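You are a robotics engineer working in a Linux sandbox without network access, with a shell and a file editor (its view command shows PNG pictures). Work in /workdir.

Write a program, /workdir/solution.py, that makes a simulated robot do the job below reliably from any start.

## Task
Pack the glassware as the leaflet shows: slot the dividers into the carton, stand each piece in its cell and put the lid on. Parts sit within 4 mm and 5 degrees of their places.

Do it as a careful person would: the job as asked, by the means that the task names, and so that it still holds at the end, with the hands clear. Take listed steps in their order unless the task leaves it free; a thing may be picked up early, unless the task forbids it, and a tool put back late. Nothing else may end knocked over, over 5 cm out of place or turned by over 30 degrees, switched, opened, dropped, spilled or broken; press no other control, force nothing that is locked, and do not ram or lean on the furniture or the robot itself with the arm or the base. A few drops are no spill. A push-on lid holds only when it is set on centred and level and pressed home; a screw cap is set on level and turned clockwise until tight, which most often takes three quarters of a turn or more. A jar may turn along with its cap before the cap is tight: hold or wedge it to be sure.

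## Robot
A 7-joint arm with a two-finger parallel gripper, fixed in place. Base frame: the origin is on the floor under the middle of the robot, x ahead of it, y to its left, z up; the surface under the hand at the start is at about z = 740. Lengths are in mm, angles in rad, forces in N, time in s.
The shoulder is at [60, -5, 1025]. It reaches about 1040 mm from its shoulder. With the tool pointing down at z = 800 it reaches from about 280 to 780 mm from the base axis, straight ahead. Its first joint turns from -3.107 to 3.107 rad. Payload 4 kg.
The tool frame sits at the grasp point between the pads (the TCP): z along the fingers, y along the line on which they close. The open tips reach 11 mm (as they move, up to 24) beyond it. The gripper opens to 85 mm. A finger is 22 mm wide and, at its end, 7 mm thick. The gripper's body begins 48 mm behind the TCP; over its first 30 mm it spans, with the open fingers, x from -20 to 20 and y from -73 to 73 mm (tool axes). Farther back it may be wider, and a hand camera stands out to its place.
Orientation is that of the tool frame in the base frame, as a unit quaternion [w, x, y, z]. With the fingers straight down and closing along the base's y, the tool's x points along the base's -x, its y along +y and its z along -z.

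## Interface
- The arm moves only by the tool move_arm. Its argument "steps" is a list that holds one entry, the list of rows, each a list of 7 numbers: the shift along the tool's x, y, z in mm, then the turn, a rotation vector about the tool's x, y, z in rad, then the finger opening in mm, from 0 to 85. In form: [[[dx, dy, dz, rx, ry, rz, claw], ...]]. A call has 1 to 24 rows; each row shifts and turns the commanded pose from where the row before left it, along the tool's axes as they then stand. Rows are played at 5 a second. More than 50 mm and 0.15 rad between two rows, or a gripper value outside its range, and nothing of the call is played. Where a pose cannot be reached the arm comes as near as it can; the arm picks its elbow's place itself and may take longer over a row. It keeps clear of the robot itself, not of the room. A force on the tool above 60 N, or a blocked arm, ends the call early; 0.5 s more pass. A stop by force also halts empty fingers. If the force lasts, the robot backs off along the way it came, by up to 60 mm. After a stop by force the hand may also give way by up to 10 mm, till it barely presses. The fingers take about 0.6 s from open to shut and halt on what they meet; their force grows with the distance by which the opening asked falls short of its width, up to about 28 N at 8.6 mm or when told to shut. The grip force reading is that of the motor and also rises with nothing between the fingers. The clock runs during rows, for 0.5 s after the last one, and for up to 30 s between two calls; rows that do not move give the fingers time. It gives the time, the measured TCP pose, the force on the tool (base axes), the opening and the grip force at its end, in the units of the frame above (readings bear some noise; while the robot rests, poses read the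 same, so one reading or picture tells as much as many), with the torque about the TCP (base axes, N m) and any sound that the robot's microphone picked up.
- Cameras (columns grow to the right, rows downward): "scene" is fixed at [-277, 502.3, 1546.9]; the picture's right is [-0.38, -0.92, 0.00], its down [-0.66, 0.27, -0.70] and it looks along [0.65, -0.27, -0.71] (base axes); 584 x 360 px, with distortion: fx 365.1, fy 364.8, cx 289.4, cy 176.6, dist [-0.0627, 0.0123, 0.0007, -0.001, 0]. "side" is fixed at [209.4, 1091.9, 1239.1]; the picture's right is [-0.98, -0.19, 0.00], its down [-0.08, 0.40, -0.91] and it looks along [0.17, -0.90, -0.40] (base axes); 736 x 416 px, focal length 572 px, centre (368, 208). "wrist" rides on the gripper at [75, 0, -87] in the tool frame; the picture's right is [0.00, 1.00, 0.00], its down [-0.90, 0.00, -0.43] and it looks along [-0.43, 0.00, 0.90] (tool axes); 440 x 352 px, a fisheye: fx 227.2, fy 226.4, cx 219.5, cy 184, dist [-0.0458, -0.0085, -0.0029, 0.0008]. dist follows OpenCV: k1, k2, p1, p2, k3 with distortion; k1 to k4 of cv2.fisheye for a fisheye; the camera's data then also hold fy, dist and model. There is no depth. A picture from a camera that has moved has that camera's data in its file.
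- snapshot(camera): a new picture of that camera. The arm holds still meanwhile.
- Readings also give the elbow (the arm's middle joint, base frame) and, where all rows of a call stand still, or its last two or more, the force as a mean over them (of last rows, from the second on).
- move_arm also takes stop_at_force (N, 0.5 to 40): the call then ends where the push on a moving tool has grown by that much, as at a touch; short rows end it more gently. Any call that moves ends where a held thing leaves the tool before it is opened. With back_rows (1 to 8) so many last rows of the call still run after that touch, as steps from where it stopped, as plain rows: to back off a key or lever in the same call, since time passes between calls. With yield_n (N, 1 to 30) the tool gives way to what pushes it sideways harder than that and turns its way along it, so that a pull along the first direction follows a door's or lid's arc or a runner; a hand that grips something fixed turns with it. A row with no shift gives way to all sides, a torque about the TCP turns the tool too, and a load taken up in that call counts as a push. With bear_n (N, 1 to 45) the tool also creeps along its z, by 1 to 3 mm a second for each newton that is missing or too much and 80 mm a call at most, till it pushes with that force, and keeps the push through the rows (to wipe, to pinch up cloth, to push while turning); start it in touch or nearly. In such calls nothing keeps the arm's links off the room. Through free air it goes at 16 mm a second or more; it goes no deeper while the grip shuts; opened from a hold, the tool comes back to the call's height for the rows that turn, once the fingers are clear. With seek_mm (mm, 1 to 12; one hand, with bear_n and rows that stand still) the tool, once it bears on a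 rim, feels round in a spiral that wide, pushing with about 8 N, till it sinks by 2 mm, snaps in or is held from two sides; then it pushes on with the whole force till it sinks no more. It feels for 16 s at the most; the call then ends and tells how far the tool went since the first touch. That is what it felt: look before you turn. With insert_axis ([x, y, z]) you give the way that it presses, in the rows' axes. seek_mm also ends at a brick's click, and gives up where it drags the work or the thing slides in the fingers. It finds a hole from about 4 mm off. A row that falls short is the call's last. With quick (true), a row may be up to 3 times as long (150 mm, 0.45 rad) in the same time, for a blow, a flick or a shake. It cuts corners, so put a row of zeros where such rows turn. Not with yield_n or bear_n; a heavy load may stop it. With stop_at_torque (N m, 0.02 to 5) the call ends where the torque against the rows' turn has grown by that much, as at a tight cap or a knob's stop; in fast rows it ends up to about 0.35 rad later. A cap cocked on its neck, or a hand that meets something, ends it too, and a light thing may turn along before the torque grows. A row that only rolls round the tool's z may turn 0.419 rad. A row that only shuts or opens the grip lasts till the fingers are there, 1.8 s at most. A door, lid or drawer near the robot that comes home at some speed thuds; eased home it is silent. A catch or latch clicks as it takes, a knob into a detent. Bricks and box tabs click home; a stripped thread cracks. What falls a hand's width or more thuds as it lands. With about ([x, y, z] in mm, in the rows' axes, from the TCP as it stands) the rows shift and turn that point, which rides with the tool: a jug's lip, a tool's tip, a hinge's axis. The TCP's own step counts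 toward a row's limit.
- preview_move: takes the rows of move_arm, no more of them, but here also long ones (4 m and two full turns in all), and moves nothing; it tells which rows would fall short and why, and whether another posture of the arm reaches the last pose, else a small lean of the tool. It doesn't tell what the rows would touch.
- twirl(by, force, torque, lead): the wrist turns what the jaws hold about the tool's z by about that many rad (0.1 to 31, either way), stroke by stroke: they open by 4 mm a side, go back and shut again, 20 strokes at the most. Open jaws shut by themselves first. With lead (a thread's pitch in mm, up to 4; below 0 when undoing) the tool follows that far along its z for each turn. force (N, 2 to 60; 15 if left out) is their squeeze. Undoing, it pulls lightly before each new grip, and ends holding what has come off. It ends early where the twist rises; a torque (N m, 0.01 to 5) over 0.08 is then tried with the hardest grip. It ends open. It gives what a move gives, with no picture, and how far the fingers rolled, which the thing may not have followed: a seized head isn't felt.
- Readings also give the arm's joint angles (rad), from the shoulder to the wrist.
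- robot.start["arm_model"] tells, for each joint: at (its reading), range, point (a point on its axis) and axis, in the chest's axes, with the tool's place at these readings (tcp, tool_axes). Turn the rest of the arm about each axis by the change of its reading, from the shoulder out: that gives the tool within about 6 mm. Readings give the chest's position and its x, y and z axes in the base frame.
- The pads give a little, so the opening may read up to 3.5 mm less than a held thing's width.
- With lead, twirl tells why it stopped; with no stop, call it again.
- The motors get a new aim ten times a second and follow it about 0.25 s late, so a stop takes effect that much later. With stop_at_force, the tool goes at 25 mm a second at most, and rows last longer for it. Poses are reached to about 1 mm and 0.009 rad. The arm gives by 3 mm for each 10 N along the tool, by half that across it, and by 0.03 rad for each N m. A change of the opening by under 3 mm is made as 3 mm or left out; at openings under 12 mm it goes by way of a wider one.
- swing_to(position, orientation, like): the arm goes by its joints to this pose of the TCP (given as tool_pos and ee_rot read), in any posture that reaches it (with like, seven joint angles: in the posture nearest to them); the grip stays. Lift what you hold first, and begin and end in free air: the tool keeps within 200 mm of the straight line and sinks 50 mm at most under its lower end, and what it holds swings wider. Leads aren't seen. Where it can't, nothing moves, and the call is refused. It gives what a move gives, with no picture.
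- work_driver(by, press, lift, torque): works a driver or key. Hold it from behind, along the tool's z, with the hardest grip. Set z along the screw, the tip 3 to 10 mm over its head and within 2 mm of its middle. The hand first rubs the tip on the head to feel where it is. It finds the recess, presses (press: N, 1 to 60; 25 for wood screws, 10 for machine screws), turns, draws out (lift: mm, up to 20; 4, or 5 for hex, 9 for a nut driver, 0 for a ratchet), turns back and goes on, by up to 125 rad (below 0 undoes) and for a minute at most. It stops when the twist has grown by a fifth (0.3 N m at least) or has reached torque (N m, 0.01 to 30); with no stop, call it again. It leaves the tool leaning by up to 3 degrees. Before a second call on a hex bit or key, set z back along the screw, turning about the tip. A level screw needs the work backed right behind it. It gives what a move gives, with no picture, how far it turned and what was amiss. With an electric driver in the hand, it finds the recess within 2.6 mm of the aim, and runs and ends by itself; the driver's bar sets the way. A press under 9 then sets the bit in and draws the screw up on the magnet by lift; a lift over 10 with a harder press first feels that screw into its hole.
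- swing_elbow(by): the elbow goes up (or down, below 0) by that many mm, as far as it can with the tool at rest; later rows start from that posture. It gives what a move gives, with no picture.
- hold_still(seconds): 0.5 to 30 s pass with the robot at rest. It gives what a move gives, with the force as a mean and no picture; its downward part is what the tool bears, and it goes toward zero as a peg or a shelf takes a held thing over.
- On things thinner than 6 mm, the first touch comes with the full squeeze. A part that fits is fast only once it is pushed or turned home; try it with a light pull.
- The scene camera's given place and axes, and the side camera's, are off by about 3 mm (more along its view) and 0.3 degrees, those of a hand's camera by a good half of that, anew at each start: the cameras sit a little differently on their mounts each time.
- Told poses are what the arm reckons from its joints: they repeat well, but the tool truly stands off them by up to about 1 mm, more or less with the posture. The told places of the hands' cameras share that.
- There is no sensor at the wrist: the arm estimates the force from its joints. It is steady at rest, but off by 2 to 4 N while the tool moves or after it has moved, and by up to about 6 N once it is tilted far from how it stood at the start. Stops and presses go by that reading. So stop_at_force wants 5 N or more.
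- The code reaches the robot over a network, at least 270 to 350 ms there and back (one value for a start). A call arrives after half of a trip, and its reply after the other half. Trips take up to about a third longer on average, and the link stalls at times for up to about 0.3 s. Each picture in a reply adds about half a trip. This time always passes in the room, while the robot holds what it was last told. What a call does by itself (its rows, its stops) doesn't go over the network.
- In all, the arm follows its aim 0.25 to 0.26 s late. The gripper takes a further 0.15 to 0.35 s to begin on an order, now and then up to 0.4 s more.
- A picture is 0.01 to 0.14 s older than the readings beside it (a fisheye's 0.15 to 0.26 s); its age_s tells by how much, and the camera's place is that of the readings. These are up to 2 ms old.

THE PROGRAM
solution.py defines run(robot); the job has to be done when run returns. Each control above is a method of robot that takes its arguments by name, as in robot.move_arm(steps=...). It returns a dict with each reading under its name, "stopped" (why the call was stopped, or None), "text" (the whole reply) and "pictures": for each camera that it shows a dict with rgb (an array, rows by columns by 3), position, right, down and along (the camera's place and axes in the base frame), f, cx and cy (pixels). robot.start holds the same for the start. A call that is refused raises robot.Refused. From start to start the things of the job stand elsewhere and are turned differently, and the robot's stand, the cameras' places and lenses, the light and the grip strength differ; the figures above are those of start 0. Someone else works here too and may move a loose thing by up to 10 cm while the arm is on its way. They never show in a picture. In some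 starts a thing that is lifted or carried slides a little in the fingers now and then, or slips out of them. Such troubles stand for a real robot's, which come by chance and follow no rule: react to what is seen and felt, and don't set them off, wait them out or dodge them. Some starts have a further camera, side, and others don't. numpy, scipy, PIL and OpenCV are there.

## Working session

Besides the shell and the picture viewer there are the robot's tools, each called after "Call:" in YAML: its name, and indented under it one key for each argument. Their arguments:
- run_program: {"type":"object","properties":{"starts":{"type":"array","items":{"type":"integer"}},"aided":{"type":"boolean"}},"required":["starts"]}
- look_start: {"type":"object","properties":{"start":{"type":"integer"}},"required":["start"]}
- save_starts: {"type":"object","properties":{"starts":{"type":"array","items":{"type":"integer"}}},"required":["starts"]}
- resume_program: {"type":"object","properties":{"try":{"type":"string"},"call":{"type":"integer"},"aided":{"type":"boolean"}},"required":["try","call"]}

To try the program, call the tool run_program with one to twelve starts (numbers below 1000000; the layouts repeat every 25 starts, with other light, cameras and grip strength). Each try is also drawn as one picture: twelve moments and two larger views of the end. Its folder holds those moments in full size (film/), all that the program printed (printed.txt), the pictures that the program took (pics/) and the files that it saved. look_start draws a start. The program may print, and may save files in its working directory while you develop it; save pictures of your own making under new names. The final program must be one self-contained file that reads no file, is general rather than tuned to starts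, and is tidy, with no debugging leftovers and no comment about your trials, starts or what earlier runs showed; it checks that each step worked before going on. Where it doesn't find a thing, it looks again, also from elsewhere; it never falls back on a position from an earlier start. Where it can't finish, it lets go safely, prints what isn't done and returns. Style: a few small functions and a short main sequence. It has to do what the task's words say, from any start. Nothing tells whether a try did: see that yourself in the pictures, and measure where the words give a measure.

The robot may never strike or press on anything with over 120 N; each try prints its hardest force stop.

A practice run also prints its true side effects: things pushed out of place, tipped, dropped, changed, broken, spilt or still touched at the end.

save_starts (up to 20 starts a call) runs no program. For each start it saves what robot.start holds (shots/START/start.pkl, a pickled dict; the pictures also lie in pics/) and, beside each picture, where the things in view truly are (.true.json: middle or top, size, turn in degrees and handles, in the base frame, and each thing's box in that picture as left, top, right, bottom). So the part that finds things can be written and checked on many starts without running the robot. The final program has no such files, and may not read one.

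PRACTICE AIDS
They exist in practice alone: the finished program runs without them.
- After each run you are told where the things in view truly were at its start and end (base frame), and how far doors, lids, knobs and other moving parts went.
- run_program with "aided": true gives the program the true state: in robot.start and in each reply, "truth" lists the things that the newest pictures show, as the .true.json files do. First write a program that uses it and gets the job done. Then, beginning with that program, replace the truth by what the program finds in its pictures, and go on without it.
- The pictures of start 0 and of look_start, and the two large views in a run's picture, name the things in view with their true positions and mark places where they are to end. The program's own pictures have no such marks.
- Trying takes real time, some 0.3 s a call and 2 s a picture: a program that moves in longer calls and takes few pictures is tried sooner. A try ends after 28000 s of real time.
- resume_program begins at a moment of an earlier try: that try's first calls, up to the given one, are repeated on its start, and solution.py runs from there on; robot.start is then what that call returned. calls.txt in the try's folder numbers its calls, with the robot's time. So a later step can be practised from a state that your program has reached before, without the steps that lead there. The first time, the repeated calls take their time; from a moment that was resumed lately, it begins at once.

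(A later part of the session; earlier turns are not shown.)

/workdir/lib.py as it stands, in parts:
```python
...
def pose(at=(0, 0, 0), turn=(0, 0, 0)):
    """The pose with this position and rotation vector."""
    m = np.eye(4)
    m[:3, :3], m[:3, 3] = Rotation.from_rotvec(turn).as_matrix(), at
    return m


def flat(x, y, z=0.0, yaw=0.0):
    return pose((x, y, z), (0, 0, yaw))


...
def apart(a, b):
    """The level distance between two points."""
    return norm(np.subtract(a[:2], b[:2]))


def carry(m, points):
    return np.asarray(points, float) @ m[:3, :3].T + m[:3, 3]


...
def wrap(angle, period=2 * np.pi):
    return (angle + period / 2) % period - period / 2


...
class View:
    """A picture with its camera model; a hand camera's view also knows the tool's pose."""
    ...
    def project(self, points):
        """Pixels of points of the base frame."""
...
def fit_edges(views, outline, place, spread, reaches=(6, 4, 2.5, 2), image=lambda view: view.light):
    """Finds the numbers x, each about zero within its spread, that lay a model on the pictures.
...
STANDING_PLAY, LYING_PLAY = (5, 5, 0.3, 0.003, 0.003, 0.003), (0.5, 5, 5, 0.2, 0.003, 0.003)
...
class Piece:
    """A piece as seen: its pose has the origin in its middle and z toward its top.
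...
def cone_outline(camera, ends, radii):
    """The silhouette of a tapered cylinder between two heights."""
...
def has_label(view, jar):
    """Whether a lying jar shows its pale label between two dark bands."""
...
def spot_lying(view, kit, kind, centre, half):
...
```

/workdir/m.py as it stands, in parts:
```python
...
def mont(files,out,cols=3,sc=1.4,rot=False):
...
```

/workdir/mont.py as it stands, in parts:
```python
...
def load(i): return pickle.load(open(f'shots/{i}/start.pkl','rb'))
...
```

```bash
cd /workdir && cat src/g_pieces.py src/h_lid.py src/i_main.py
```

```text
# ---------------------------------------------------------------- the bench

def hand_points(opening):
    """Points all over the fingers, the gripper, the camera and the wrist, in the tool's frame."""
    half, tip = opening / 2, tip_reach(opening)
    side = np.vstack([box_points((-11, half, tip - 24), (11, half + 7.5, tip), 6),
                      box_points((-14, half, -48), (14, half + 28, tip - 27), 12),
                      box_points((-20, 0, -78), (20, half + 34, -48), 15)])
    return np.vstack([side, side * (1, -1, 1), box_points((-42, -42, -280), (42, 42, -85), 25),
                      box_points((40, -30, -115), (95, 30, -70), 15)])


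class Bench:
    """What is known of the bench: where the kit and the leaflet are, the loose pieces and the packed ones."""

    def __init__(self, arm):
        self.arm, self.kit, self.leaflet, self.loose, self.packed = arm, None, None, [], []

    def place_carton(self, views, dividers):
        """Follows the carton, which has some play between its corner stops."""
        kit, share = fit_carton(views, self.kit, dividers)
        note('  carton', self.arm, share, inv(self.kit) @ kit)
        if share < 0.4:
            raise Trouble("the carton is not where it was")
        self.kit = kit

    def cell(self, x, y):
        """The pose of a piece that stands in this cell."""
        return self.kit @ flat(x, y, FLOOR_Z + PIECE_HEIGHT / 2)

    def look_over(self, point):
        """Looks for pieces round the point; what lies right there is judged anew, elsewhere the better sight counts."""
        self.loose = [p for p in self.loose if apart(p.at, point) > 70]
        view = self.arm.look_at((*point[:2], TRAY_Z + PIECE_HEIGHT), 170)
        for piece in sorted(spot_pieces(view, self.kit, point, 200), key=lambda p: -p.trust):
            if not any(piece.overlaps(p) for p in self.packed + [p for p in self.loose if p.trust >= piece.trust]):
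                self.loose = [p for p in self.loose if not piece.overlaps(p)] + [piece]
        if (leaflet := spot_leaflet(view, self.kit)) is not None:
            self.leaflet = leaflet
        note('field', self.arm, ' '.join('%s%s(%d,%d)%.2f' % (p.kind[0], '' if p.standing else '_', *carry(inv(self.kit), p.at)[:2], p.share) for p in self.loose), '' if leaflet is None else inv(self.kit) @ leaflet)

    def find(self, kind):
        """A loose piece of this kind, just seen from straight above: a standing one near the carton if there is one."""
        lookouts, point = [carry(self.kit, (x, y, 0)) for x, y in LOOKOUTS], None
        for _ in range(len(lookouts) + 12):
            piece = min((p for p in self.loose if p.kind == kind), default=None,
                        key=lambda p: apart(p.at, self.kit[:3, 3]) + 500 * (not p.standing))
            if piece is None and not lookouts:
                break
            if piece is not None and point is not None and apart(piece.at, point) < 25:
                return piece
            point = lookouts.pop(0) if piece is None else piece.at
            with suppress(Trouble):
                self.look_over(point)
        raise Trouble(f"no further {kind} is to be seen")

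    def room(self, tool, but, opening=NARROW):
        """The least distance of the open hand at this pose from the table and all on it but one piece."""
        points = carry(tool, hand_points(opening))
        local = carry(inv(self.kit), points)
        gaps = [local[:, 2] - TABLE_Z] + [np.maximum(low - local, local - high).max(1) for low, high in BLOCKS]
        if self.leaflet is not None:
            x, y, z = carry(inv(self.leaflet), points).T
            before = z * np.sin(LEAFLET_LEAN) - y * np.cos(LEAFLET_LEAN)
            gaps.append(np.max([-x, x - LEAFLET_WIDTH, before, y - LEAFLET_DEPTH, z - LEAFLET_HEIGHT], axis=0) / 2)
        for piece in self.loose + self.packed:
            if piece is not but:
                x, y, z = carry(inv(piece.pose), points).T
                radius = np.interp(z, (-PIECE_HEIGHT / 2, PIECE_HEIGHT / 2), RADII[piece.kind])
                gaps.append(np.maximum(np.hypot(x, y) - radius, abs(z) - PIECE_HEIGHT / 2) - 2 * piece.standing)
        return np.min(gaps)


# ---------------------------------------------------------------- handling the pieces

def side_grasp(lying, slant=0.4, roll=0.0, shift=6.0, depth=12.0, turn=0.0):
    """A grasp from above on a piece that lies in this pose. The plain one lets the hand stand the piece up."""
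    up = np.arctan2(lying[2, 1], lying[2, 0])
    return pinch(flat(0, 0, shift, up + roll) @ pose(turn=(0, -np.pi / 2 - slant, 0)) @ flat(0, 0, yaw=turn), depth, 44)


def grasps(piece):
    """Poses of the tool in the piece's frame that hold it, each with a cost.

    A standing piece is held by its top, so that the tips stay over the dividers. A lying piece
    that is hemmed in can also be taken by one end, with the very tips, or with the hand rolled aside.
    """
    if piece.standing:
        for yaw, lean in itertools.product(np.radians(np.arange(0, 360, 15)), (0, 0.1, 0.2, 0.3, 0.45, 0.6)):
            yield pinch(downward((0, 0, PIECE_HEIGHT / 2 - 8.5), yaw, lean), 9 - 11 * np.sin(lean), 44), 10 * lean
        return
    for slant, roll, by_end, depth, turn in itertools.product(
            (0.7, *np.linspace(0.4, -1, 8)), np.linspace(-0.4, 0.4, 9), (0, 1), (12, 5), (0, np.pi)):
        shift = np.copysign(23, slant - 0.1) if by_end else 6 * (slant > 0.1)
        yield (side_grasp(piece.pose, slant, roll, shift, depth, turn),
               15 * (slant < 0.3 or turn > 0) + 4 * abs(slant) + 8 * abs(roll) + 3 * by_end - 0.7 * depth)


def first_reached(arm, places, held):
    """Of these poses of a held thing, the first one that the arm reaches, also from above."""
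    return next((place for place in places if arm.reaches(place @ inv(held), aloft(place @ inv(held)))), None)


def cell_pose(arm, cell, held):
    """The piece's pose in its cell with the fingers toward two corners, or None if the grip does not suit."""
    heading = yaw_of(pose(turn=(np.pi, 0, 0)) @ held)
    places = [cell @ flat(0, 0, yaw=heading + k * np.pi / 4) for k in (1, 3, 5, 7) if held[2, 2] < -0.94]
    return first_reached(arm, sorted(places, key=lambda place: abs(arm.twist(place @ inv(held)))), held)


def rest_pose(bench, piece, held):
    """A pose on a free spot of the tray from which the piece can be taken better: upright if the grip allows."""
    def upright(spot):
        place = spot @ flat(0, 0, PIECE_HEIGHT / 2)
        return place, place @ inv(held), 18

    def lying(spot):
        place = spot @ pose((0, 0, 21.5), (0, np.pi / 2, 0)) @ flat(0, 0, yaw=np.arctan2(-held[2, 1], held[2, 0]))
        return place, place @ side_grasp(place), 4

    arm, others = bench.arm, [p for p in bench.loose if p is not piece or p.standing]
    spots = [bench.kit @ flat(x, y, TRAY_Z) for x, y in RESTS]
    for way, spot in itertools.product([upright, lying] if held[2, 2] < -0.25 else [lying], spots):
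        if all(apart(spot[:3, 3], p.at) > 90 for p in others):
            turns = [way(spot @ flat(0, 0, yaw=yaw)) for yaw in np.radians(np.arange(0, 360, 15))]
            fits = [(arm.strain(tool) + arm.strain(aloft(tool)), place) for place, tool, margin in turns
                    if bench.room(tool, piece, WIDE) > margin and bench.room(place @ inv(held), piece, WIDE) > 1]
            easy = [place for strain, place in sorted(fits, key=lambda fit: fit[0]) if strain < 1.72]
            if (place := first_reached(arm, easy, held)) is not None:
                return place
    return None


def plan_move(bench, piece, cell=None):
    """The roomiest grasp of the piece and the pose to bring it to: its cell if it can be done, else a resting place."""
    arm, choices = bench.arm, []
    for grasp, cost in grasps(piece):
        room = min(bench.room(piece.pose @ grasp, piece), 12 if piece.standing else 4)
        if room > -1:
            choices.append((cost + 1.5 * abs(arm.twist(piece.pose @ grasp)) - 2 * room - 3 * min(room, 2), grasp))
    goals = [lambda held: cell_pose(arm, cell, held)] if cell is not None and piece.standing else []
    for goal in goals + [lambda held: rest_pose(bench, piece, held)]:
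        slants_tried = set()
        for _, grasp in sorted(choices, key=lambda choice: choice[0]):
            slant = tuple(grasp[2, :3].round(2))
            if slant not in slants_tried and first_reached(arm, [piece.pose], inv(grasp)) is not None:
                slants_tried.add(slant)
                if (place := goal(inv(grasp))) is not None:
                    return grasp, place
    return None


def move_piece(bench, piece, grasp, place):
    """Checks from close by that the piece is still there, then takes it and sets it down at the place."""
    arm, kind = bench.arm, piece.kind
    arm.claw = WIDE if bench.room(piece.pose @ grasp, piece, WIDE) > 2 else NARROW
    arm.travel(raised(piece.pose @ grasp, 40 if piece.standing else 55))
    near = fit_piece(arm.look(), kind, piece.pose)
    note('near', arm, near.share, inv(piece.pose) @ near.pose, 'room', bench.room(piece.pose @ grasp, piece), 'in', grasp)
    if near.share < 0.45 or norm(near.at - piece.at) > 5:
        raise Trouble(f"the {kind} is not where it was seen")
    arm.go(raised(near.pose @ grasp, 25 if piece.standing else 40), step=10)
    arm.take(near.pose @ grasp, 44, kind)
    tool = place @ inv(near.pose) @ arm.tool
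    arm.rise()
    if piece.standing:
        arm.go(aloft(tool), step=30)
    else:
        arm.travel(aloft(tool))
    arm.check_hold(kind)
    short = arm.lower(raised(tool, -1))
    note('down', arm, short, arm.state['joint angles'])
    arm.check_hold(kind)
    if short > 14:
        raise Trouble(f"the {kind} does not go down")
    arm.let_go()
    bench.loose = [p for p in bench.loose if p is not piece] + [Piece(kind, place)]
    arm.go(raised(arm.aim, 60), step=15)


def stands_in(piece, cell):
    return piece.standing and piece.share > 0.45 and apart(piece.at, cell[:3, 3]) < 3


def choose_move(bench, wanted, cell):
    """The move of the wanted piece or, where it has no room, of a neighbour that is in the way."""
    if (plan := plan_move(bench, wanted, cell)) is not None:
        return wanted, *plan
    for piece in sorted((p for p in bench.loose if p is not wanted), key=lambda p: apart(p.at, wanted.at))[:4]:
        if apart(piece.at, wanted.at) < 200 and (plan := plan_move(bench, piece)) is not None:
            return piece, *plan
    raise Trouble(f"the {wanted.kind} cannot be reached")


def pack_piece(bench, kind, x, y):
    """Brings a piece into its cell, if need be by way of resting places and after moving neighbours away."""
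    cell = bench.cell(x, y)
    for _ in range(8):
        piece = bench.find(kind)
        if not stands_in(piece, cell):
            piece, grasp, place = choose_move(bench, piece, cell)
            try:
                move_piece(bench, piece, grasp, place)
            except Trouble:
                mishap = bench.arm.tool[:3, 3]
                bench.arm.put_back()
                bench.look_over(mishap)
                raise
            if apart(place[:3, 3], cell[:3, 3]) > 10:
                continue
            piece = fit_piece(bench.arm.look(), kind, cell)
            note('  filled', bench.arm, piece.share, inv(cell) @ piece.pose)
        if stands_in(piece, cell):
            bench.loose = [p for p in bench.loose if not p.overlaps(piece)]
            bench.packed.append(piece)
            return
    raise Trouble(f"the {kind} does not come to stand in its cell")


# ---------------------------------------------------------------- the lid

def lid_outline(camera):
    """The silhouette of the lid, whose frame has its origin in the middle of the top and x along the handle."""
    parts = []
    for axis, side in itertools.product((0, 1), (1, -1)):
        out, along = side * np.eye(3)[axis], (LID_HALF[1 - axis] - 8) * np.eye(3)[1 - axis]
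        middle = out * LID_HALF[axis] - (0, 0, LID_HEIGHT * (camera @ out > LID_HALF[axis]))
        parts.append(edge(middle - along, middle + along, 24, RISE, -out))
    return np.vstack(parts)


def fit_lid(view, guess, spread=(8, 8, 4, 0.02, 0.02, 0.06), reaches=(12, 8, 6, 4, 2.5, 2)):
    x, share = fit_edges([view], lid_outline, lambda x, view: guess @ pose(x[:3], x[3:]), spread, reaches,
                         lambda view: view.tint["card"])
    return guess @ pose(x[:3], x[3:]), share


def spot_lid(view, centre):
    """The lid's pose, found by its white handle, and the share of its outline that agrees."""
    yaws, top = np.radians(np.arange(0, 180, 7.5)), TRAY_Z + LID_HEIGHT
    bars = [balanced(beyond < -1, abs(beyond - 9) < 5) for _, beyond in (bar_measures(*HANDLE_HALF, y) for y in yaws)]
    grid = plan_grid(flat(*centre[:2]), 220, 2, top + HANDLE_HEIGHT)
    peaks = figure_peaks(view, np.log(view.rgb[..., 2] + 10), grid, bars, 0.3)
    fits = [fit_lid(view, flat(*point[:2], top, yaws[k])) for point, k in peaks]
    return max(fits, key=lambda fit: fit[1], default=(None, 0))


def find_lid(bench):
    for x, y in LID_LOOKOUTS:
        point = carry(bench.kit, (x, y, TRAY_Z + LID_HEIGHT))
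        lid, share = spot_lid(bench.arm.look_at(point, 230), point)
        note('lid', bench.arm, share, lid if lid is None else inv(bench.kit) @ lid)
        if share > 0.8:
            return lid
    raise Trouble("the lid is not to be seen")


def handle_grasp(lean, roll=0.0):
    return pinch(pose((0, 0, HANDLE_HEIGHT - 4), (roll, 0, 0)) @ downward((0, 0, 0), 0, lean), 11, 16)


def reach_lid(arm, lid):
    """The lid's pose either way round, with the lean and the least roll at which the hand reaches its handle."""
    ways = sorted((lid, lid @ flat(0, 0, yaw=np.pi)), key=lambda way: abs(arm.twist(way @ handle_grasp(0))))
    for roll, way, lean in itertools.product((0, 0.1, -0.1, 0.2, -0.2, 0.3, -0.3), ways, (0.35, 0.5, 0.65, 0.8)):
        if first_reached(arm, [way], inv(handle_grasp(lean, roll))) is not None:
            return way, lean, roll
    raise Trouble("the lid is out of reach")


def take_lid(arm, lid):
    """Shuts the fingers on the handle; returns the pose in the tool's frame that the lid takes once it hangs."""
    lid, lean, roll = reach_lid(arm, lid)
    arm.claw = 45.0
    arm.travel(raised(lid @ handle_grasp(lean, roll), 40))
    near, share = fit_lid(arm.look(), lid, (3, 3, 1, 0.005, 0.005, 0.02), (6, 4, 2.5, 2))
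    note('near', arm, share, inv(lid) @ near, lean, roll)
    if share < 0.6 or norm((near - lid)[:3, 3]) > 10:
        raise Trouble("the lid is not where it was seen")
    arm.take(near @ handle_grasp(lean, roll), 16, "lid's handle")
    return inv(handle_grasp(lean))


def clear_rack(bench, number):
    """Slides the lid aside if it leaves the fingers no room at this rack."""
    arm, lid = bench.arm, find_lid(bench)
    rack = carry(inv(lid) @ bench.kit, (*RACKS[number][1:], 0))[:2]
    gap = norm(np.maximum(abs(rack) - LID_HALF, 0))
    if gap < 33:
        take_lid(arm, lid)
        arm.lower(pose(bench.kit[:3, 1] * (39 - gap)) @ arm.aim, 15)
        arm.let_go()


def fetch_lid(bench):
    """Takes the lid. One that is too far off for a square grip is first set down as near as there is room."""
    arm, lid = bench.arm, find_lid(bench)
    if reach_lid(arm, lid)[2] != 0:
        corners = carry(inv(bench.kit) @ lid, box_points(-np.r_[LID_HALF, 0], np.r_[LID_HALF, 0]))
        shift = pose(bench.kit[:3, :2] @ np.minimum(LID_ROOM - corners.min(0)[:2], 0))
        take_lid(arm, lid)
        arm.go(raised(arm.source, 45), raised(shift @ arm.source, 45), step=10)
        arm.lower(shift @ arm.source)
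        arm.let_go()
        lid = find_lid(bench)
    return take_lid(arm, lid)


def put_lid(bench):
    """Sets the lid on the carton and presses it home."""
    arm, held = bench.arm, fetch_lid(bench)
    ways = [bench.kit @ flat(0, 0, LID_SEAT, yaw) for yaw in (0, np.pi)]
    seat = first_reached(arm, sorted(ways, key=lambda way: abs(arm.twist(way @ inv(held)))), held)
    if seat is None:
        raise Trouble("the carton is out of reach with the lid")
    arm.go(raised(arm.aim, 105), step=15)
    for x, y in ((0, 0), (1.5, 1.5), (-1.5, -1.5), (1.5, -1.5), (-1.5, 1.5)):
        arm.go(raised(seat, 82) @ inv(held), step=20)
        arm.check_hold("lid")
        view = arm.look()
        lid, share = fit_lid(view, view.tool @ held)
        note('over', arm, share, inv(view.tool @ held) @ lid)
        if share < 0.6:
            raise Trouble("the lid has turned in the fingers")
        held = inv(view.tool) @ lid
        arm.go(raised(seat, 72) @ flat(x, y) @ inv(held), step=5)
        short = arm.lower(raised(seat, -2) @ flat(x, y) @ inv(held))
        note('down', arm, short)
        arm.check_hold("lid")
        if short < 10:
            break
    else:
        raise Trouble("the lid does not go down")
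    arm.lower(raised(arm.aim, -12), 18)
    arm.go(arm.tool)
    arm.let_go()
    arm.rise()
    lid, share = fit_lid(arm.look_at(seat[:3, 3], 130, yaw_of(seat)), seat, reaches=(4, 2.5, 2))
    note('end', arm, share, inv(seat) @ lid)
    if share < 0.6 or norm((lid - seat)[:3, 3]) > 5 or norm(turn_of(inv(seat) @ lid)) > 0.06:
        raise Trouble("the lid is not home")


# ---------------------------------------------------------------- the job

def locate_kit(bench):
    bench.kit = calibrate(bench.arm, find_kit(bench.arm))


def place_divider(bench, number):
    if number == len(RACKS) - 1:
        clear_rack(bench, number)
    fit_divider(bench, number)


def view_carton(bench):
    """Views of the carton from both ends, which also renew its place."""
    views = [bench.arm.look_at(carry(bench.kit, (x, 0, RIM_Z)), 150, yaw_of(bench.kit) + yaw)
             for x, yaw in ((-20, 0), (20, np.pi))]
    bench.place_carton(views, len(SLOTS))
    return views


def survey(bench):
    view_carton(bench)
    for x, y in LOOKOUTS[:5]:
        with suppress(Trouble):
            bench.look_over(carry(bench.kit, (x, y, 0)))


def check_cells(bench):
    """Looks that every piece still stands in its cell, and packs anew what does not."""
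    views = view_carton(bench)
    for kind, x, y in CELLS:
        cell = bench.cell(x, y)
        note('  check', bench.arm, *[a for view in views for p in [fit_piece(view, kind, cell)] for a in (p.share, apart(p.at, cell[:3, 3]))])
        if not any(stands_in(fit_piece(view, kind, cell), cell) for view in views):
            bench.packed = [p for p in bench.packed if apart(p.at, cell[:3, 3]) > 20]
            bench.look_over(cell[:3, 3])
            pack_piece(bench, kind, x, y)


def attempt(bench, step, *args, tries=6):
    """Does a step; after a trouble it puts back what it holds and begins the step anew."""
    for left in reversed(range(tries)):
        try:
            return step(bench, *args)
        except (Trouble, bench.arm.robot.Refused):
            note('TROUBLE', bench.arm)
            bench.arm.put_back()
            if not left:
                raise


def run(robot):
    bench = Bench(Arm(robot))
    steps = [("finding the carton", locate_kit),
             *((f"divider {k + 1}", place_divider, k) for k in range(len(SLOTS))),
             ("finding the pieces", survey),
             *((f"{cell[0]} {k % 4 + 1}", pack_piece, *cell) for k, cell in enumerate(CELLS)),
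             ("checking the cells", check_cells),
             ("the lid", put_lid)]
    for done, (name, step, *args) in enumerate(steps):
        note('==', bench.arm, name, bench)
        try:
            attempt(bench, step, *args)
        except (Trouble, robot.Refused) as trouble:
            print(f"Stopped because {trouble}. Not done:", ", ".join(left[0] for left in steps[done:]))
            return
    print("The glassware is packed and the lid is on.")
```

```bash
cd /workdir && cat dev_log.py dv.py mkdb.py t60.py tr.py nt.sh; ls runs | tail -50
```

```text
import pickle
LOG = {'views': [], 'notes': []}
_look = Arm.look
def _look2(self):
    r, got = self.robot, {}
    class P:
        def snapshot(s, **k): got.update(r.snapshot(**k)); return got
    self.robot = P()
    try: v = _look(self)
    finally: self.robot = r
    LOG['views'].append(dict(mount=self.mount, tool=self.tool, opening=self.state['grip_width'], claw=self.claw, tag=LOG.get('tag'), aim=self.aim, time=self.state['time'], truth=got.get('truth')))
    v.n = len(LOG['views']) - 1
    return v
Arm.look = _look2
def dump(): LOG.pop('arm', 0); pickle.dump(LOG, open('log.pkl', 'wb'))
_run = run
def run(robot):
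    try: _run(robot)
    finally: dump()
def note(tag, arm, *a):
    import sys
    o = []
    if tag == '==':
        LOG['tag'] = a[0]
        if a[1].kit is not None: LOG.setdefault('kit', a[1].kit)
        a = a[:1]
    if tag == 'TROUBLE':
        a = (sys.exc_info()[1],); print('%.0f' % arm.state['time'], LOG.get('tag'), *a); arm.look()
    for x in a:
        if isinstance(x, np.ndarray) and x.shape == (4, 4): o.append('[%.1f %.1f %.1f | %.0f %.0f %.0f]' % (*x[:3, 3], *(1000 * turn_of(x))))
        elif isinstance(x, (float, np.floating)): o.append('%.2f' % x)
        elif isinstance(x, np.ndarray): o.append(str(x.round(1).tolist()))
        else: o.append(str(x))
    s = arm.state
    extra = [l for l in s['text'].split('\n') if not l.startswith(('time', 'tool_pos', 'ee_rot', 'wrist_f', 'moment', 'grip_', 'joint', 'elbow', 'chest'))]
    with open('notes.txt', 'a') as f: print('%.0f v%d' % (s['time'], len(LOG['views']) - 1), tag, *o, 'F', s['wrist_force'], 'w', s['grip_width'], *extra, file=f)
exec(open('/workdir/lib.py').read())
import pickle,glob,json,m,sys,time
from mont import load
from tr import truth
np.set_printoptions(suppress=True,linewidth=200,precision=3)
def getrun(name,fixed=True):
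    d=glob.glob(f'/workdir/runs/{name}*')[0] if '_' not in name else '/workdir/runs/'+name
    L=pickle.load(open(d+'/log.pkl','rb')); F=sorted(glob.glob(d+'/pics/*_wrist.png'),key=lambda f:int(f.split('/')[-1].split('_')[0]))[1:]
    F=F if L.get('head') else F[len(F)-len(L['views']):]
    V=[]
    for n,(f,e) in enumerate(zip(F,L['views'])):
        j=json.load(open(f[:-3]+'json')); j=j.get('camera',j) if isinstance(j.get('camera'),dict) else j
        p={k:(np.array(v) if isinstance(v,list) else v) for k,v in j.items()}; p['rgb']=cv2.imread(f)[:,:,::-1].copy()
        if 'fix' in e:
            P=View(p).pose@L['views'][-1]['fix']; T=e.get('tool',e['aim']); v=View(p,T,inv(T)@P,e['opening'])
        else: v=View(p,e['tool'],L['views'][-1]['mount'] if fixed else e['mount'],e['opening'])
        pass; v.tag=e['tag']; v.n=n; v.e=e; V.append(v)
    L['start']=int(d.split('start')[-1])
    return L,V
def bgr(v,s=1):
    im=cv2.resize(v.cam['rgb'][:,:,::-1].copy(),None,fx=s,fy=s,interpolation=cv2.INTER_CUBIC); cv2.putText(im,f'{v.n} {v.tag}',(3,16),0,0.5,(0,255,255),1); return im
def dots(im,v,P,s=1,c=(0,255,255)):
    for p in v.project(np.asarray(P).reshape(-1,3)): cv2.circle(im,tuple(int(round(x*16)) for x in (p+.5)*s-.5),12,c,-1,cv2.LINE_AA,4)
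    return im
def fakearm(i):
    class R: start=load(i%25)
    return Arm(R)
if __name__=='__main__':
    L,V=getrun(sys.argv[1]); m.mont([bgr(V[i]) for i in eval(sys.argv[2]) if i<len(V)],'v/a.png',int(sys.argv[3]),float(sys.argv[4]))
# collects views in which a lying jar of the start layout is still untouched
exec(open('/workdir/t26.py').read().split("\nif __name__")[0])
import os
DB=[]
for d in sorted(glob.glob('runs/01[2-9]_*')):
    if not os.path.exists(d+'/notes.txt'): continue
    i=int(d.split('start')[-1])%25
    J=[t for t in truth(i) if 'jar' in t['name'] and t['centre'][2]<780]
    J=[t for k,t in enumerate(J) if not any(apart(t['centre'],u['centre'])<5 for u in J[:k])]
    if not J: continue
    try: L,V=getrun(d[5:])
    except Exception as e: print(d,e); continue
    a,K,F=scene(i); live=list(J)
    for l in open(d+'/notes.txt'):
        w=l.split()
        if w[2] not in('field','near') or not w[1][1:].isdigit(): continue
        v=V[int(w[1][1:])]
        for t in list(live):
            c=np.array(t['centre'],float)
            P=carry(flat(*c),box_points((-40,-40,0),(40,40,0)))[None]
            if v.sample(v.light,P)[1].all() and apart(c,v.pose[:3,3])<230: DB.append((d[5:],v.n,w[2],v.cam,v.tool,inv(v.tool)@v.pose,v.e['opening'],t,K))
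            if w[2]=='near' and apart(c,v.tool[:3,3])<60: live.remove(t)
pickle.dump(DB,open('jars.pkl','wb')); print(len(DB))
exec(open('/workdir/t26.py').read().split("\nif __name__")[0])
DB=pickle.load(open('jars.pkl','rb')); R=[]
for name,n,what,cam,tool,mount,op,t,K in DB:
    v=View(cam,tool,mount,op); c=np.array(t['centre'],float)
    if what=='field':
        F=[p for p in spot_lying(v,K,'jar',c[:2]+(7,-11),60) if apart(p.at,c)<30]
        p=max(F,key=lambda p:p.trust,default=None)
    else:
        ps=[fit_piece(v,'jar',flat(*(c+(1.5,-1.5,0)),np.radians(t['yaw'])+w+.04)@pose(turn=(0,np.pi/2,0))) for w in (0,np.pi)]
        p=max(ps,key=lambda p:p.share)
    if p is None: print(name,n,what,'MISS',carry(inv(K),c).round(),round(apart(c,v.pose[:3,3]))); continue
    e=p.pose[:3,:3].T@(p.at-c); dy=wrap(np.arctan2(p.pose[1,2],p.pose[0,2])-np.radians(t['yaw']),np.pi)
    R.append((what=='near',p.share,e[2],e[1],dy*1000))
    if p.share<.6 or abs(e[1:]).max()>3 or abs(dy)>.06: print(name,n,what,np.round(R[-1][1:],2),carry(inv(K),c).round(),round(apart(c,v.pose[:3,3])))
R=np.array(R)
for k in (0,1): print(k,(R[:,0]==k).sum(),R[R[:,0]==k,1:].mean(0),R[R[:,0]==k,1:].std(0))
import json,glob,numpy as np
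def truth(i):
    out=[]
    for f in glob.glob(f'shots/{i}/pics/*.true.json'):
        for t in json.load(open(f))['things']:
            t.pop('box',None)
            if t not in out: out.append(t)
    return out
if __name__=='__main__':
  for i in range(40):
    T=truth(i)
    L=[t for t in T if t['name'].startswith('long')]
    print('==',i,len(T),L[0]['centre'],L[0]['yaw'],{t['name'] for t in T}-{'long divider strip','short divider strip','small beaker','cordial glass','spice jar'})
    for t in T:
        if t['tilt'] or abs(t['centre'][2]-(782 if 'strip' in t['name'] else 792))>1: print('    ',t['name'],t['centre'],t['size'],t['yaw'],t['tilt'],{k:v for k,v in t.items() if k not in ('name','centre','size','yaw','tilt')})
#!/bin/bash
# nt.sh run t0 t1 : notes between two times, short
awk -v a=${2:-0} -v b=${3:-99999} '$1>=a && $1<=b' runs/$1/notes.txt | sed 's/mean force.*//; s/tool \[[^]]*\]//; s/grasp \[[^]]*\]//; s/; the commanded pose.*//' | cut -c1-${4:-170}
012_start112
012_start113
012_start123
013_start112
013_start113
013_start123
014_start102
014_start113
014_start117
014_start123
015_start103
015_start117
015_start120
015_start123
015_start222
015_start305
015_start408
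015_start519
016_start117
016_start120
016_start206
016_start316
016_start408
016_start418
016_start511
016_start615
016_start704
016_start807
017_start1000
017_start1001
017_start1006
017_start1009
017_start1010
017_start1012
017_start1014
017_start1017
017_start1021
017_start1024
018_start2001
018_start2002
018_start2003
018_start2005
018_start2006
018_start2008
018_start2012
018_start2013
018_start2015
018_start2019
018_start2022
018_start2023
```

```bash
cd /workdir && cat t26.py && python3 - <<'E'
import re
s=open('mkdb.py').read()
s=s.replace("        v=V[int(w[1][1:])]\n","        if int(w[1][1:])>=len(V): continue\n        v=V[int(w[1][1:])]\n").replace("runs/01[2-9]_*","runs/01[5-9]_*")
open('mkdb.py','w').write(s)
E
time python3 mkdb.py && time python3 t60.py
```

```text
exec(open('/workdir/dv.py').read().split("if __name__")[0])
def note(*a): pass
KIND={'small beaker':'beaker','cordial glass':'glass','spice jar':'jar'}
LEAF={3:(-202,178,-.04),17:(-254,166,.04),20:(-210,134,0),23:(-174,138,.2),22:(-258,150,0),5:(-130,154,-.04),8:(-186,142,.16),19:(-258,174,-.08),2:(-242,182,-.04),13:(-154,138,.12),
      4:(-250,152,0.03),6:(-192,155,0),7:(-200,145,.1),12:(-200,190,0),16:(-190,160,0),18:(-190,180,0),11:(-190,180,-.05),15:(-200,160,0)}
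EXTRA={8:(-364,191),12:(-310,195),16:(-395,195),18:(-375,190),11:(-390,190),15:(-405,195),13:(-385,195)}
def scene(i):
    a=fakearm(i); T=truth(i); t=[t for t in T if t['name'].startswith('long')]
    c=np.mean([x['centre'][:2] for x in t],0); yaw=np.radians(t[0]['yaw'])
    K=flat(*c,0,yaw)@flat(0,170)
    if norm(K[:2,3])<norm(c): K=flat(*c,0,yaw+np.pi)@flat(0,170)
    F=Bench(a); F.kit=K; l=LEAF.get(i,(-220,150,0)); F.leaflet=K@flat(l[0],l[1],742,l[2])
    if i in EXTRA: T=T+[dict(name='spice jar',centre=carry(K,(*EXTRA[i],762)))]
    for x in T:
        if 'strip' in x['name']: continue
        if x['centre'][2]>780: P=flat(*x['centre'])
        else:
            q=carry(inv(K),x['centre']); P=flat(*x['centre'],yaw_of(K)+(np.pi/2 if q[1]>150 else np.pi))@pose(turn=(0,np.pi/2,0))
        p=Piece(KIND[x['name']],P,1)
        if not any(p.overlaps(q) for q in F.loose): F.loose.append(p)
    return a,K,F
def simulate(a,K,F,cells=CELLS):
    o=[]
    for kind,x,y in cells:
        for n in range(6):
            P=[p for p in F.loose if p.kind==kind]
            if not P: break
            w=min(P,key=lambda p:500*(not p.standing)+norm(p.at-K[:3,3]))
            try: p,g,pl=choose_move(F,w,F.cell(x,y))
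            except Trouble: o.append('FAIL'); F.loose=[q for q in F.loose if q is not w]; break
            room=F.room(p.pose@g,p); F.loose=[q for q in F.loose if q is not p]
            if apart(pl[:3,3],carry(K,(x,y,0)))<10:
                l=round(10*np.arccos(min(1,-g[2,2])))
                o.append(kind[0]+('%d/%d'%(l,min(room,9)) if l or room<9 else '')); F.packed.append(Piece(kind,pl)); break
            o.append('[%s%s%s s%.1f z%.0f r%.1f>%s]'%(p.kind[0],'' if p is w else '!','_' if not p.standing else '', -np.arcsin(g[2,2]),g[2,3],room,('U' if pl[2,2]>.7 else 'L')+'%d,%d'%(*carry(inv(K),pl[:3,3])[:2].round(),))); F.loose.append(Piece(p.kind,pl,1))
        else: o.append('LOOP')
    return ' '.join(o)
if __name__=='__main__':
  for i in map(int,sys.argv[1:]):
    t0=time.time(); o=simulate(*scene(i)); print(i,'%.0fs'%(time.time()-t0),o,flush=True)
83
015_start103 31 field [    0.53    -1.33     0.4  -1558.52] [-507.  -95.  762.] 67
015_start103 32 field [    0.5     -0.37    -1.38 -1538.73] [-291.  191.  762.] 157
015_start103 33 field [    0.56    -0.78    -0.66 -1546.48] [-291.  191.  762.] 48
015_start103 38 field [    0.44    -0.44    -0.43 -1510.67] [-291.  191.  762.] 91
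015_start103 42 field [    0.49    -0.71    -2.23 -1548.58] [-291.  191.  762.] 22
015_start103 52 field [   0.53   -1.61    1.41 1554.05] [-507.  -95.  762.] 73
015_start103 53 near [  0.05  -5.91   5.93 -89.41] [-507.  -95.  762.] 109
015_start123 35 field MISS [-514.   55.  762.] 117
015_start123 41 field [   0.5    -0.21    0.42 1568.52] [-514.   55.  762.] 149
015_start123 42 near [  0.06  -2.27   7.16 108.85] [-514.   55.  762.] 141
015_start123 45 field [    0.59    -0.19    -0.18 -1559.7 ] [-514.   55.  762.] 160
015_start123 46 near [ 0.1  -2.53 -5.73 31.03] [-514.   55.  762.] 170
015_start123 49 field [    0.62     0.02    -0.26 -1556.79] [-514.   55.  762.] 48
015_start123 50 near [ 0.   -0.12 -2.12 40.  ] [-514.   55.  762.] 113
015_start222 30 field [    0.6      0.04     0.38 -1551.68] [-513.  -94.  762.] 62
015_start222 33 field [    0.59     0.62     1.24 -1556.31] [-513.  -94.  762.] 202
015_start222 41 field [    0.55     0.66     0.17 -1568.11] [-513.  -94.  762.] 148
015_start222 42 near [   0.09   -2.71    7.04 -360.75] [-513.  -94.  762.] 156
015_start222 45 field [   0.57   -0.05    1.58 1550.74] [-513.  -94.  762.] 74
015_start222 46 near [  0.09  -2.88   2.12 -26.18] [-513.  -94.  762.] 114
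016_start206 37 field [    0.66     0.28     0.12 -1552.48] [-511. -105.  762.] 73
016_start206 44 field [    0.62    -0.18    -0.48 -1567.01] [-511. -105.  762.] 158
016_start206 45 near [  0.1   -0.25  -2.82 114.03] [-511. -105.  762.] 120
016_start206 48 field MISS [-511. -105.  762.] 189
016_start206 52 field [   0.63    0.14    1.09 1542.48] [-511. -105.  762.] 75
016_start206 53 near [  0.06  -4.19   3.06 -27.43] [-511. -105.  762.] 113
016_start316 51 field [   0.52   -0.58    3.11 1547.35] [-511. -147.  762.] 109
016_start316 58 field [   0.43   -1.41   -1.11 1557.17] [-511. -147.  762.] 184
016_start316 59 near [  0.14  -4.65   2.96 426.1 ] [-511. -147.  762.] 149
016_start316 72 field [    0.51    -1.36    -0.1  -1568.68] [-511. -147.  762.] 72
016_start316 73 near [  0.07   6.74   2.96 -47.99] [-511. -147.  762.] 110
016_start704 36 field [    0.64     0.42     1.3  -1567.1 ] [-510. -187.  762.] 146
016_start704 37 field [    0.68     0.77    -0.88 -1552.33] [-347.  192.  762.] 106
016_start704 38 field [    0.65     0.08     1.5  -1537.66] [-347.  192.  762.] 81
016_start704 39 field [    0.56     1.75    -0.64 -1545.21] [-347.  192.  762.] 62
016_start704 43 field MISS [-510. -187.  762.] 215
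016_start704 44 near [ 0.1   4.76 -6.41 60.3 ] [-510. -187.  762.] 207
016_start704 47 field [    0.6     -0.08    -0.   -1548.76] [-347.  192.  762.] 21
016_start704 48 near [ 0.   -2.12  0.08 40.  ] [-347.  192.  762.] 53
016_start704 57 field [   0.57   -0.28    1.37 1552.06] [-510. -187.  762.] 72
016_start704 58 near [  0.1    1.83 -15.95  68.49] [-510. -187.  762.] 110
017_start1006 30 field [   0.54   -0.54    1.31 1557.43] [-511. -105.  762.] 66
017_start1006 37 field MISS [-511. -105.  762.] 160
017_start1006 38 near [  0.1   -3.17   5.83 376.02] [-511. -105.  762.] 120
017_start1006 40 field [   0.43   -1.12    2.37 1563.22] [-511. -105.  762.] 190
017_start1006 41 near [  0.18  -7.65   8.31 456.71] [-511. -105.  762.] 190
017_start1006 43 field [   0.46   -1.17    1.75 1541.42] [-511. -105.  762.] 74
017_start1006 44 near [ 0.07 -4.36  2.05 57.15] [-511. -105.  762.] 111
018_start2003 33 field [   0.42    0.47    1.27 1526.86] [-507.  -95.  762.] 64
018_start2003 34 field [    0.55    -0.24    -1.4  -1535.84] [-291.  191.  762.] 155
018_start2003 35 field [    0.52    -0.89     1.42 -1554.12] [-291.  191.  762.] 48
018_start2003 40 field [    0.47    -0.53    -0.26 -1521.11] [-291.  191.  762.] 89
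018_start2003 41 near [  0.05  -5.04   4.59 -98.27] [-291.  191.  762.] 137
018_start2003 43 field [   0.49   -0.07    1.65 1556.28] [-291.  191.  762.] 22
018_start2003 51 field [   0.46   -1.45    1.87 1527.18] [-507.  -95.  762.] 65
018_start2003 52 field [   0.49   -0.57    1.87 1531.9 ] [-507.  -95.  762.] 74
018_start2003 53 near [  0.07  -3.3    5.83 -67.93] [-507.  -95.  762.] 112
018_start2006 31 field [    0.69    -0.35    -0.82 -1561.21] [-511. -105.  762.] 68
018_start2006 38 field [    0.6     -0.37    -0.74 -1557.9 ] [-511. -105.  762.] 163
018_start2006 39 near [  0.1    4.44   0.52 215.6 ] [-511. -105.  762.] 124
018_start2006 41 field [   0.51   -0.29   -0.17 1554.87] [-511. -105.  762.] 193
018_start2006 44 field [   0.55   -0.81    0.4  1550.31] [-511. -105.  762.] 75
018_start2006 45 near [ 0.07 -4.73  1.74 34.08] [-511. -105.  762.] 112
018_start2013 32 field MISS [-507.   11.  762.] 178
018_start2013 35 field MISS [-507.   11.  762.] 177
018_start2013 36 field MISS [-507.   11.  762.] 152
018_start2013 39 field [   0.56    0.86    1.11 1556.67] [-507.   11.  762.] 77
018_start2013 40 field MISS [-507.   11.  762.] 177
018_start2013 43 field [   0.55    0.3     1.24 1555.35] [-507.   11.  762.] 74
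018_start2013 44 near [ 0.05 -4.83  2.08 37.93] [-507.   11.  762.] 111
018_start2022 30 field [    0.64    -0.17    -0.98 -1562.14] [-513.  -94.  762.] 57
018_start2022 34 field MISS [-513.  -94.  762.] 206
018_start2022 35 near [  0.18  -9.69   9.88 240.67] [-513.  -94.  762.] 207
018_start2022 40 field [    0.58    -0.25    -0.11 -1547.42] [-513.  -94.  762.] 153
018_start2022 41 near [  0.11  -2.61  -4.93 391.95] [-513.  -94.  762.] 120
018_start2022 43 field [   0.63   -0.07    0.64 1548.45] [-513.  -94.  762.] 76
018_start2022 44 near [  0.05  -3.6    3.17 -39.83] [-513.  -94.  762.] 113
018_start2023 31 field MISS [-514.   55.  762.] 119
018_start2023 37 field [   0.42    1.35    1.35 1546.16] [-514.   55.  762.] 150
018_start2023 40 field [    0.6      0.1      0.11 -1568.2 ] [-514.   55.  762.] 161
018_start2023 41 near [   0.13   -2.78    4.76 -397.01] [-514.   55.  762.] 171
018_start2023 43 field [    0.61    -0.04     0.75 -1560.86] [-514.   55.  762.] 49
018_start2023 44 near [ 0.02 -1.95  2.29 83.67] [-514.   55.  762.] 114
0 47 [   0.552   -0.227    0.433 -232.237] [   0.071    0.699    1.114 1533.461]
1 26 [ 0.082 -2.445  1.708 62.607] [  0.044   3.597   5.414 201.267]
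real	0m45.258s
user	0m41.157s
sys	0m2.297s

real	0m11.976s
user	0m11.986s
sys	0m0.157s
```

```bash
cd /workdir && sed -i "s/np.radians(t\['yaw'\])/np.radians(t['yaw']+90)/g" t60.py && cat > t61.py <<'E'
exec(open('/workdir/t26.py').read().split("\nif __name__")[0])
DB=pickle.load(open('jars.pkl','rb')); ims=[]
for name,n,what,cam,tool,mount,op,t,K in [DB[i] for i in eval(sys.argv[1])]:
    v=View(cam,tool,mount,op); c=np.array(t['centre'],float)
    u,w=v.project(c).astype(int); h=int(55*227/norm(c-v.pose[:3,3]))
    r,g,b=np.moveaxis(v.rgb,2,0)
    row=[]
    for im in (v.rgb[...,::-1]*1.3,v.tint['jar']*4,(r-b)*3,np.log((r+10)/(b+10))*250):
        im=np.clip(im,0,255).astype(np.uint8)
        if im.ndim==2: im=cv2.cvtColor(im,cv2.COLOR_GRAY2BGR)
        im=cv2.getRectSubPix(im,(2*h,2*h),(float(u),float(w))); row.append(cv2.resize(im,(190,190),interpolation=cv2.INTER_CUBIC))
    im=np.hstack(row); cv2.putText(im,f'{name[4:]} {n} {what}',(3,12),0,.4,(0,255,255),1); ims.append(im)
m.mont(ims,'v/a.png',2,1)
E
python3 t61.py "[0,6,8,9,20,26,29,38,42,53,61,63,66,67,76,82]"
```

```text
(no output)
```

View /workdir/v/a.png

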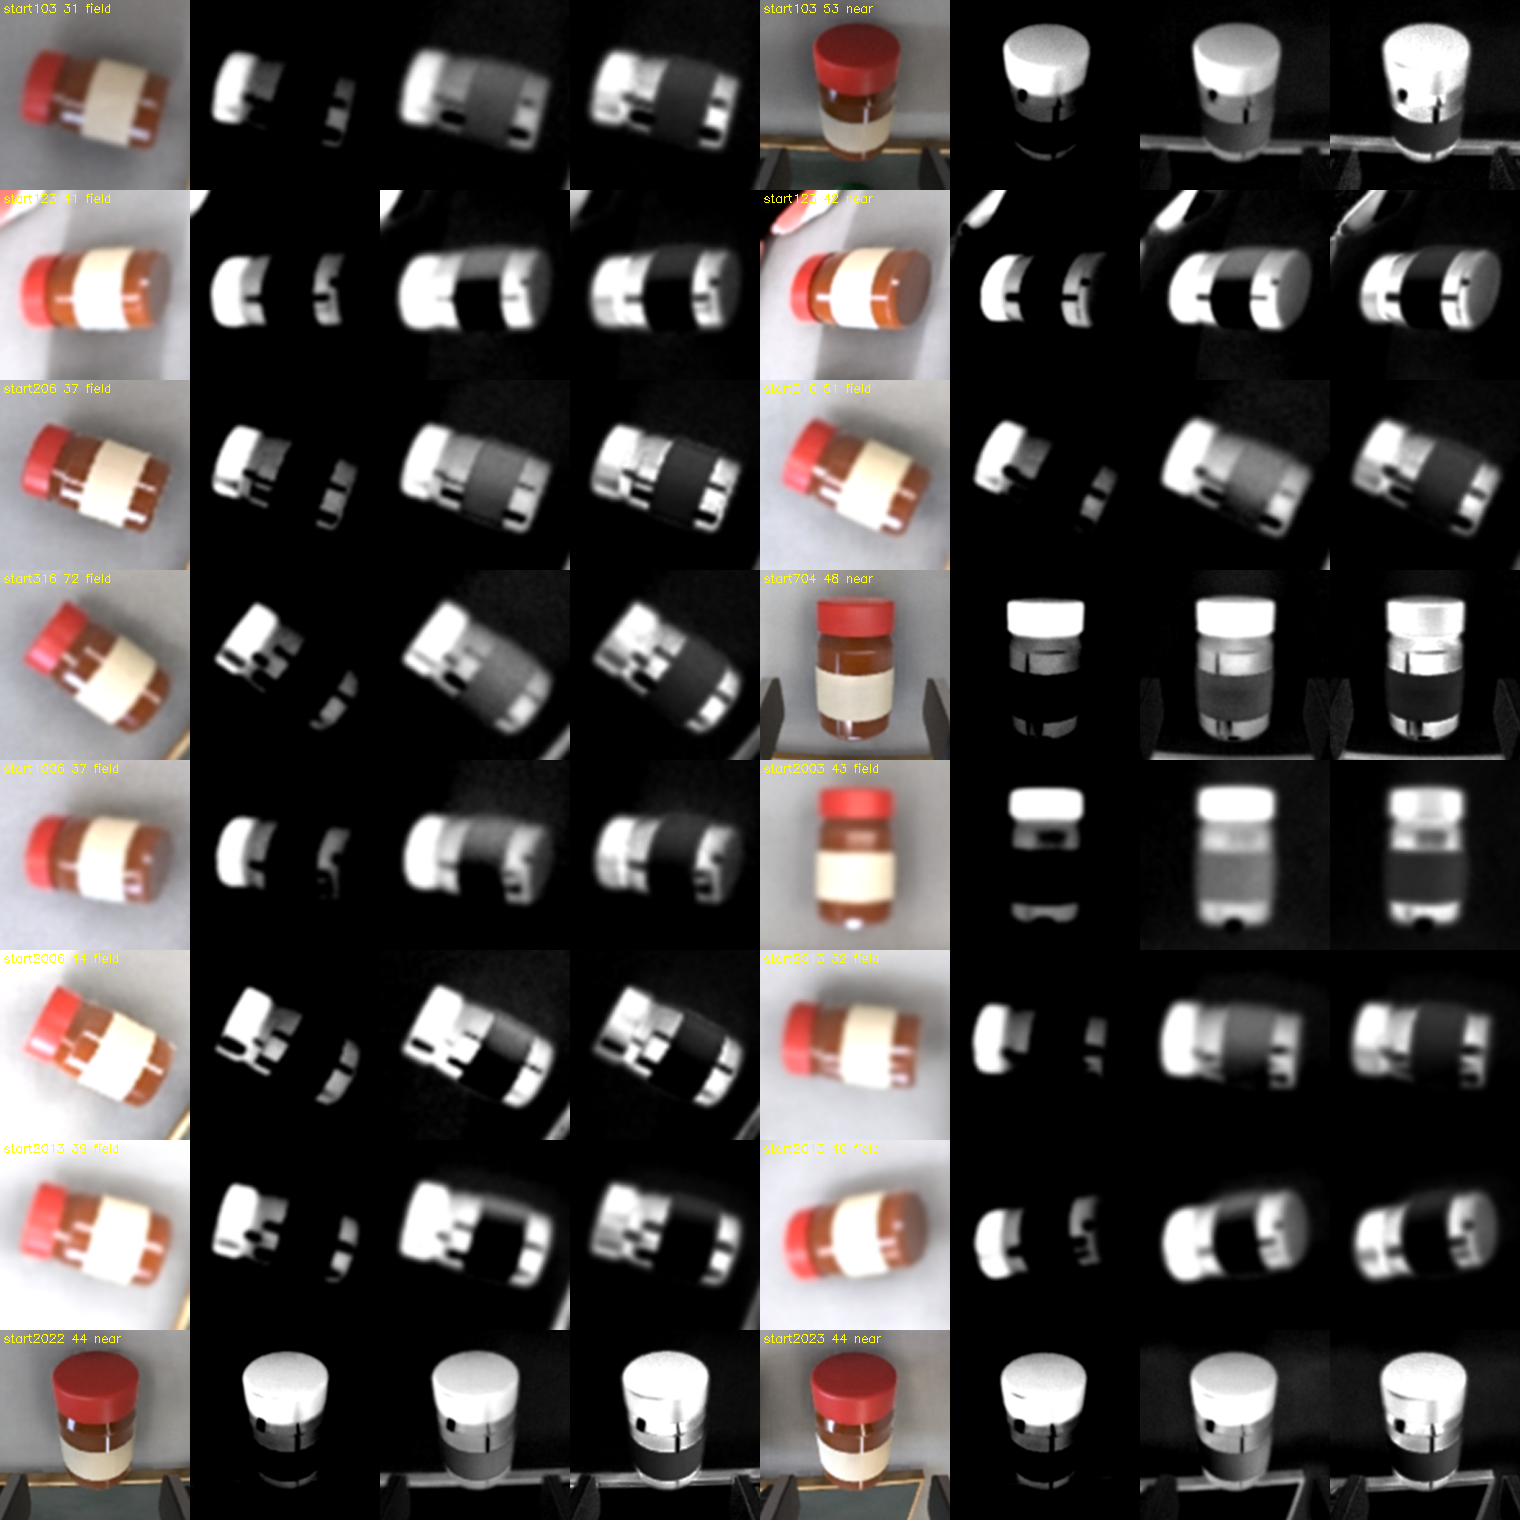

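```bash
cd /workdir && cat > t60.py <<'E'
exec(open('/workdir/t26.py').read().split("\nif __name__")[0])
DB=pickle.load(open('jars.pkl','rb'))
def ev(show=True):
  R=[];miss=0
  for name,n,what,cam,tool,mount,op,t,K in DB:
    v=View(cam,tool,mount,op); c=np.array(t['centre'],float); yaw=np.radians(t['yaw']+90)
    if what=='field':
        F=[p for p in spot_lying(v,K,'jar',c[:2]+(7,-11),60) if apart(p.at,c)<30]
        p=max(F,key=lambda p:p.trust,default=None)
    else:
        ps=[fit_piece(v,'jar',flat(*(c+(1.5,-1.5,0)),yaw+w+.04)@pose(turn=(0,np.pi/2,0))) for w in (0,np.pi)]
        p=max([p for p in ps if has_label(v,p)] or ps,key=lambda p:p.share)
    if p is None:
        miss+=1
        if show: print(name,n,what,'MISS',carry(inv(K),c).round(),round(apart(c,v.pose[:3,3])))
        continue
    e=p.pose[:3,:3].T@(p.at-c); dy=wrap(np.arctan2(p.pose[1,2],p.pose[0,2])-yaw,np.pi)
    R.append((what=='near',p.share,e[2],e[1],dy*1000))
    if show and (p.share<.6 or abs(e[1:]).max()>3 or abs(dy)>.06): print(name,n,what,np.round(R[-1][1:],2),carry(inv(K),c).round(),round(apart(c,v.pose[:3,3])))
  R=np.array(R); print('miss',miss)
  for k in (0,1): print(k,(R[:,0]==k).sum(),R[R[:,0]==k,1:].mean(0),R[R[:,0]==k,1:].std(0),R[R[:,0]==k,1].min())
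if __name__=='__main__': ev()
E
cat > t62.py <<'E'
exec(open('/workdir/t60.py').read().split("\nif __name__")[0])
ev(0)
po=piece_outline
def fit_piece(view, kind, guess):
    standing = Piece(kind, guess).standing
    x, share = fit_edges([view], OUT, lambda x, view: guess @ pose(x[:3], x[3:]), LYING_PLAY, image=IMG)
    return Piece(kind, guess @ pose(x[:3], x[3:]), share, share)
def nolabel(c,r=21.3,a=-36.5):
    o=cone_outline(c,(a,37.5),(r,r)); return o[(o[:,2]>2)|(o[:,2]<-26)]
for nm,OUT,IMG in [('whole card',lambda c:cone_outline(c,(-37,37.5),(21.3,21.3)),lambda v:v.tint['card']),
                   ('nolabel card',nolabel,lambda v:v.tint['card']),
                   ('nolabel card 20.5',lambda c:nolabel(c,20.5),lambda v:v.tint['card']),
                   ('nolabel clip',nolabel,lambda v:np.minimum(v.tint['card'],60)),
                   ('nolabel r-g',nolabel,lambda v:np.maximum(v.rgb[...,0]-v.rgb[...,1],0)),
                   ('nolabel -b',nolabel,lambda v:-v.rgb[...,2]),
                   ('whole clip',lambda c:cone_outline(c,(-37,37.5),(21.3,21.3)),lambda v:np.minimum(v.tint['card'],60)),
                   ]:
    print(nm); ev(0)
E
python3 t62.py
```

```text
miss 10
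0 47 [ 0.552 -0.227  0.433  1.711] [ 0.071  0.699  1.114 23.517] 0.4186046511627907
1 26 [ 0.482 -0.171 -0.079 22.05 ] [ 0.104  2.063  1.104 63.508] 0.09523809523809523
whole card
miss 2
0 55 [ 0.803 -0.277  0.354  1.596] [ 0.059  0.718  0.653 10.483] 0.6338028169014085
1 26 [ 0.771 -0.468  0.073  4.469] [ 0.16   1.549  0.931 10.675] 0.0625
nolabel card
miss 1
0 56 [ 0.909 -0.522  0.44  -0.998] [ 0.068  0.724  0.643 10.191] 0.6896551724137931
1 26 [ 0.841 -0.677  0.182 -0.241] [0.162 1.546 0.887 7.715] 0.07407407407407407
nolabel card 20.5
miss 0
0 57 [ 0.93  -0.525  0.307 -0.146] [0.064 0.711 0.695 8.946] 0.7068965517241379
1 26 [ 0.789 -0.457 -0.181  4.937] [ 0.168  1.394  0.73  11.199] 0.07407407407407407
nolabel clip
miss 0
0 57 [ 0.889  0.161  0.393 -0.114] [0.065 0.914 0.694 8.179] 0.7272727272727273
1 26 [ 0.83  -0.583  0.061  1.684] [0.162 1.533 0.777 9.482] 0.07407407407407407
nolabel r-g
miss 0
0 57 [ 0.904 -0.389  0.336 -0.429] [0.104 1.165 0.704 9.127] 0.4642857142857143
1 26 [ 0.847 -0.729  0.071  2.127] [0.162 1.481 0.771 8.824] 0.07407407407407407
nolabel -b
miss 0
0 57 [ 0.862 -0.568  0.402 -4.22 ] [ 0.053  0.746  0.683 13.778] 0.6727272727272727
1 26 [ 0.767 -1.322 -0.18   2.362] [ 0.152  1.236  0.808 21.743] 0.14814814814814814
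whole clip
miss 0
0 57 [0.81  0.342 0.306 2.244] [0.058 0.835 0.691 9.062] 0.6666666666666666
1 26 [ 0.758 -0.308 -0.025  7.056] [ 0.162  1.496  0.848 11.625] 0.0625
```

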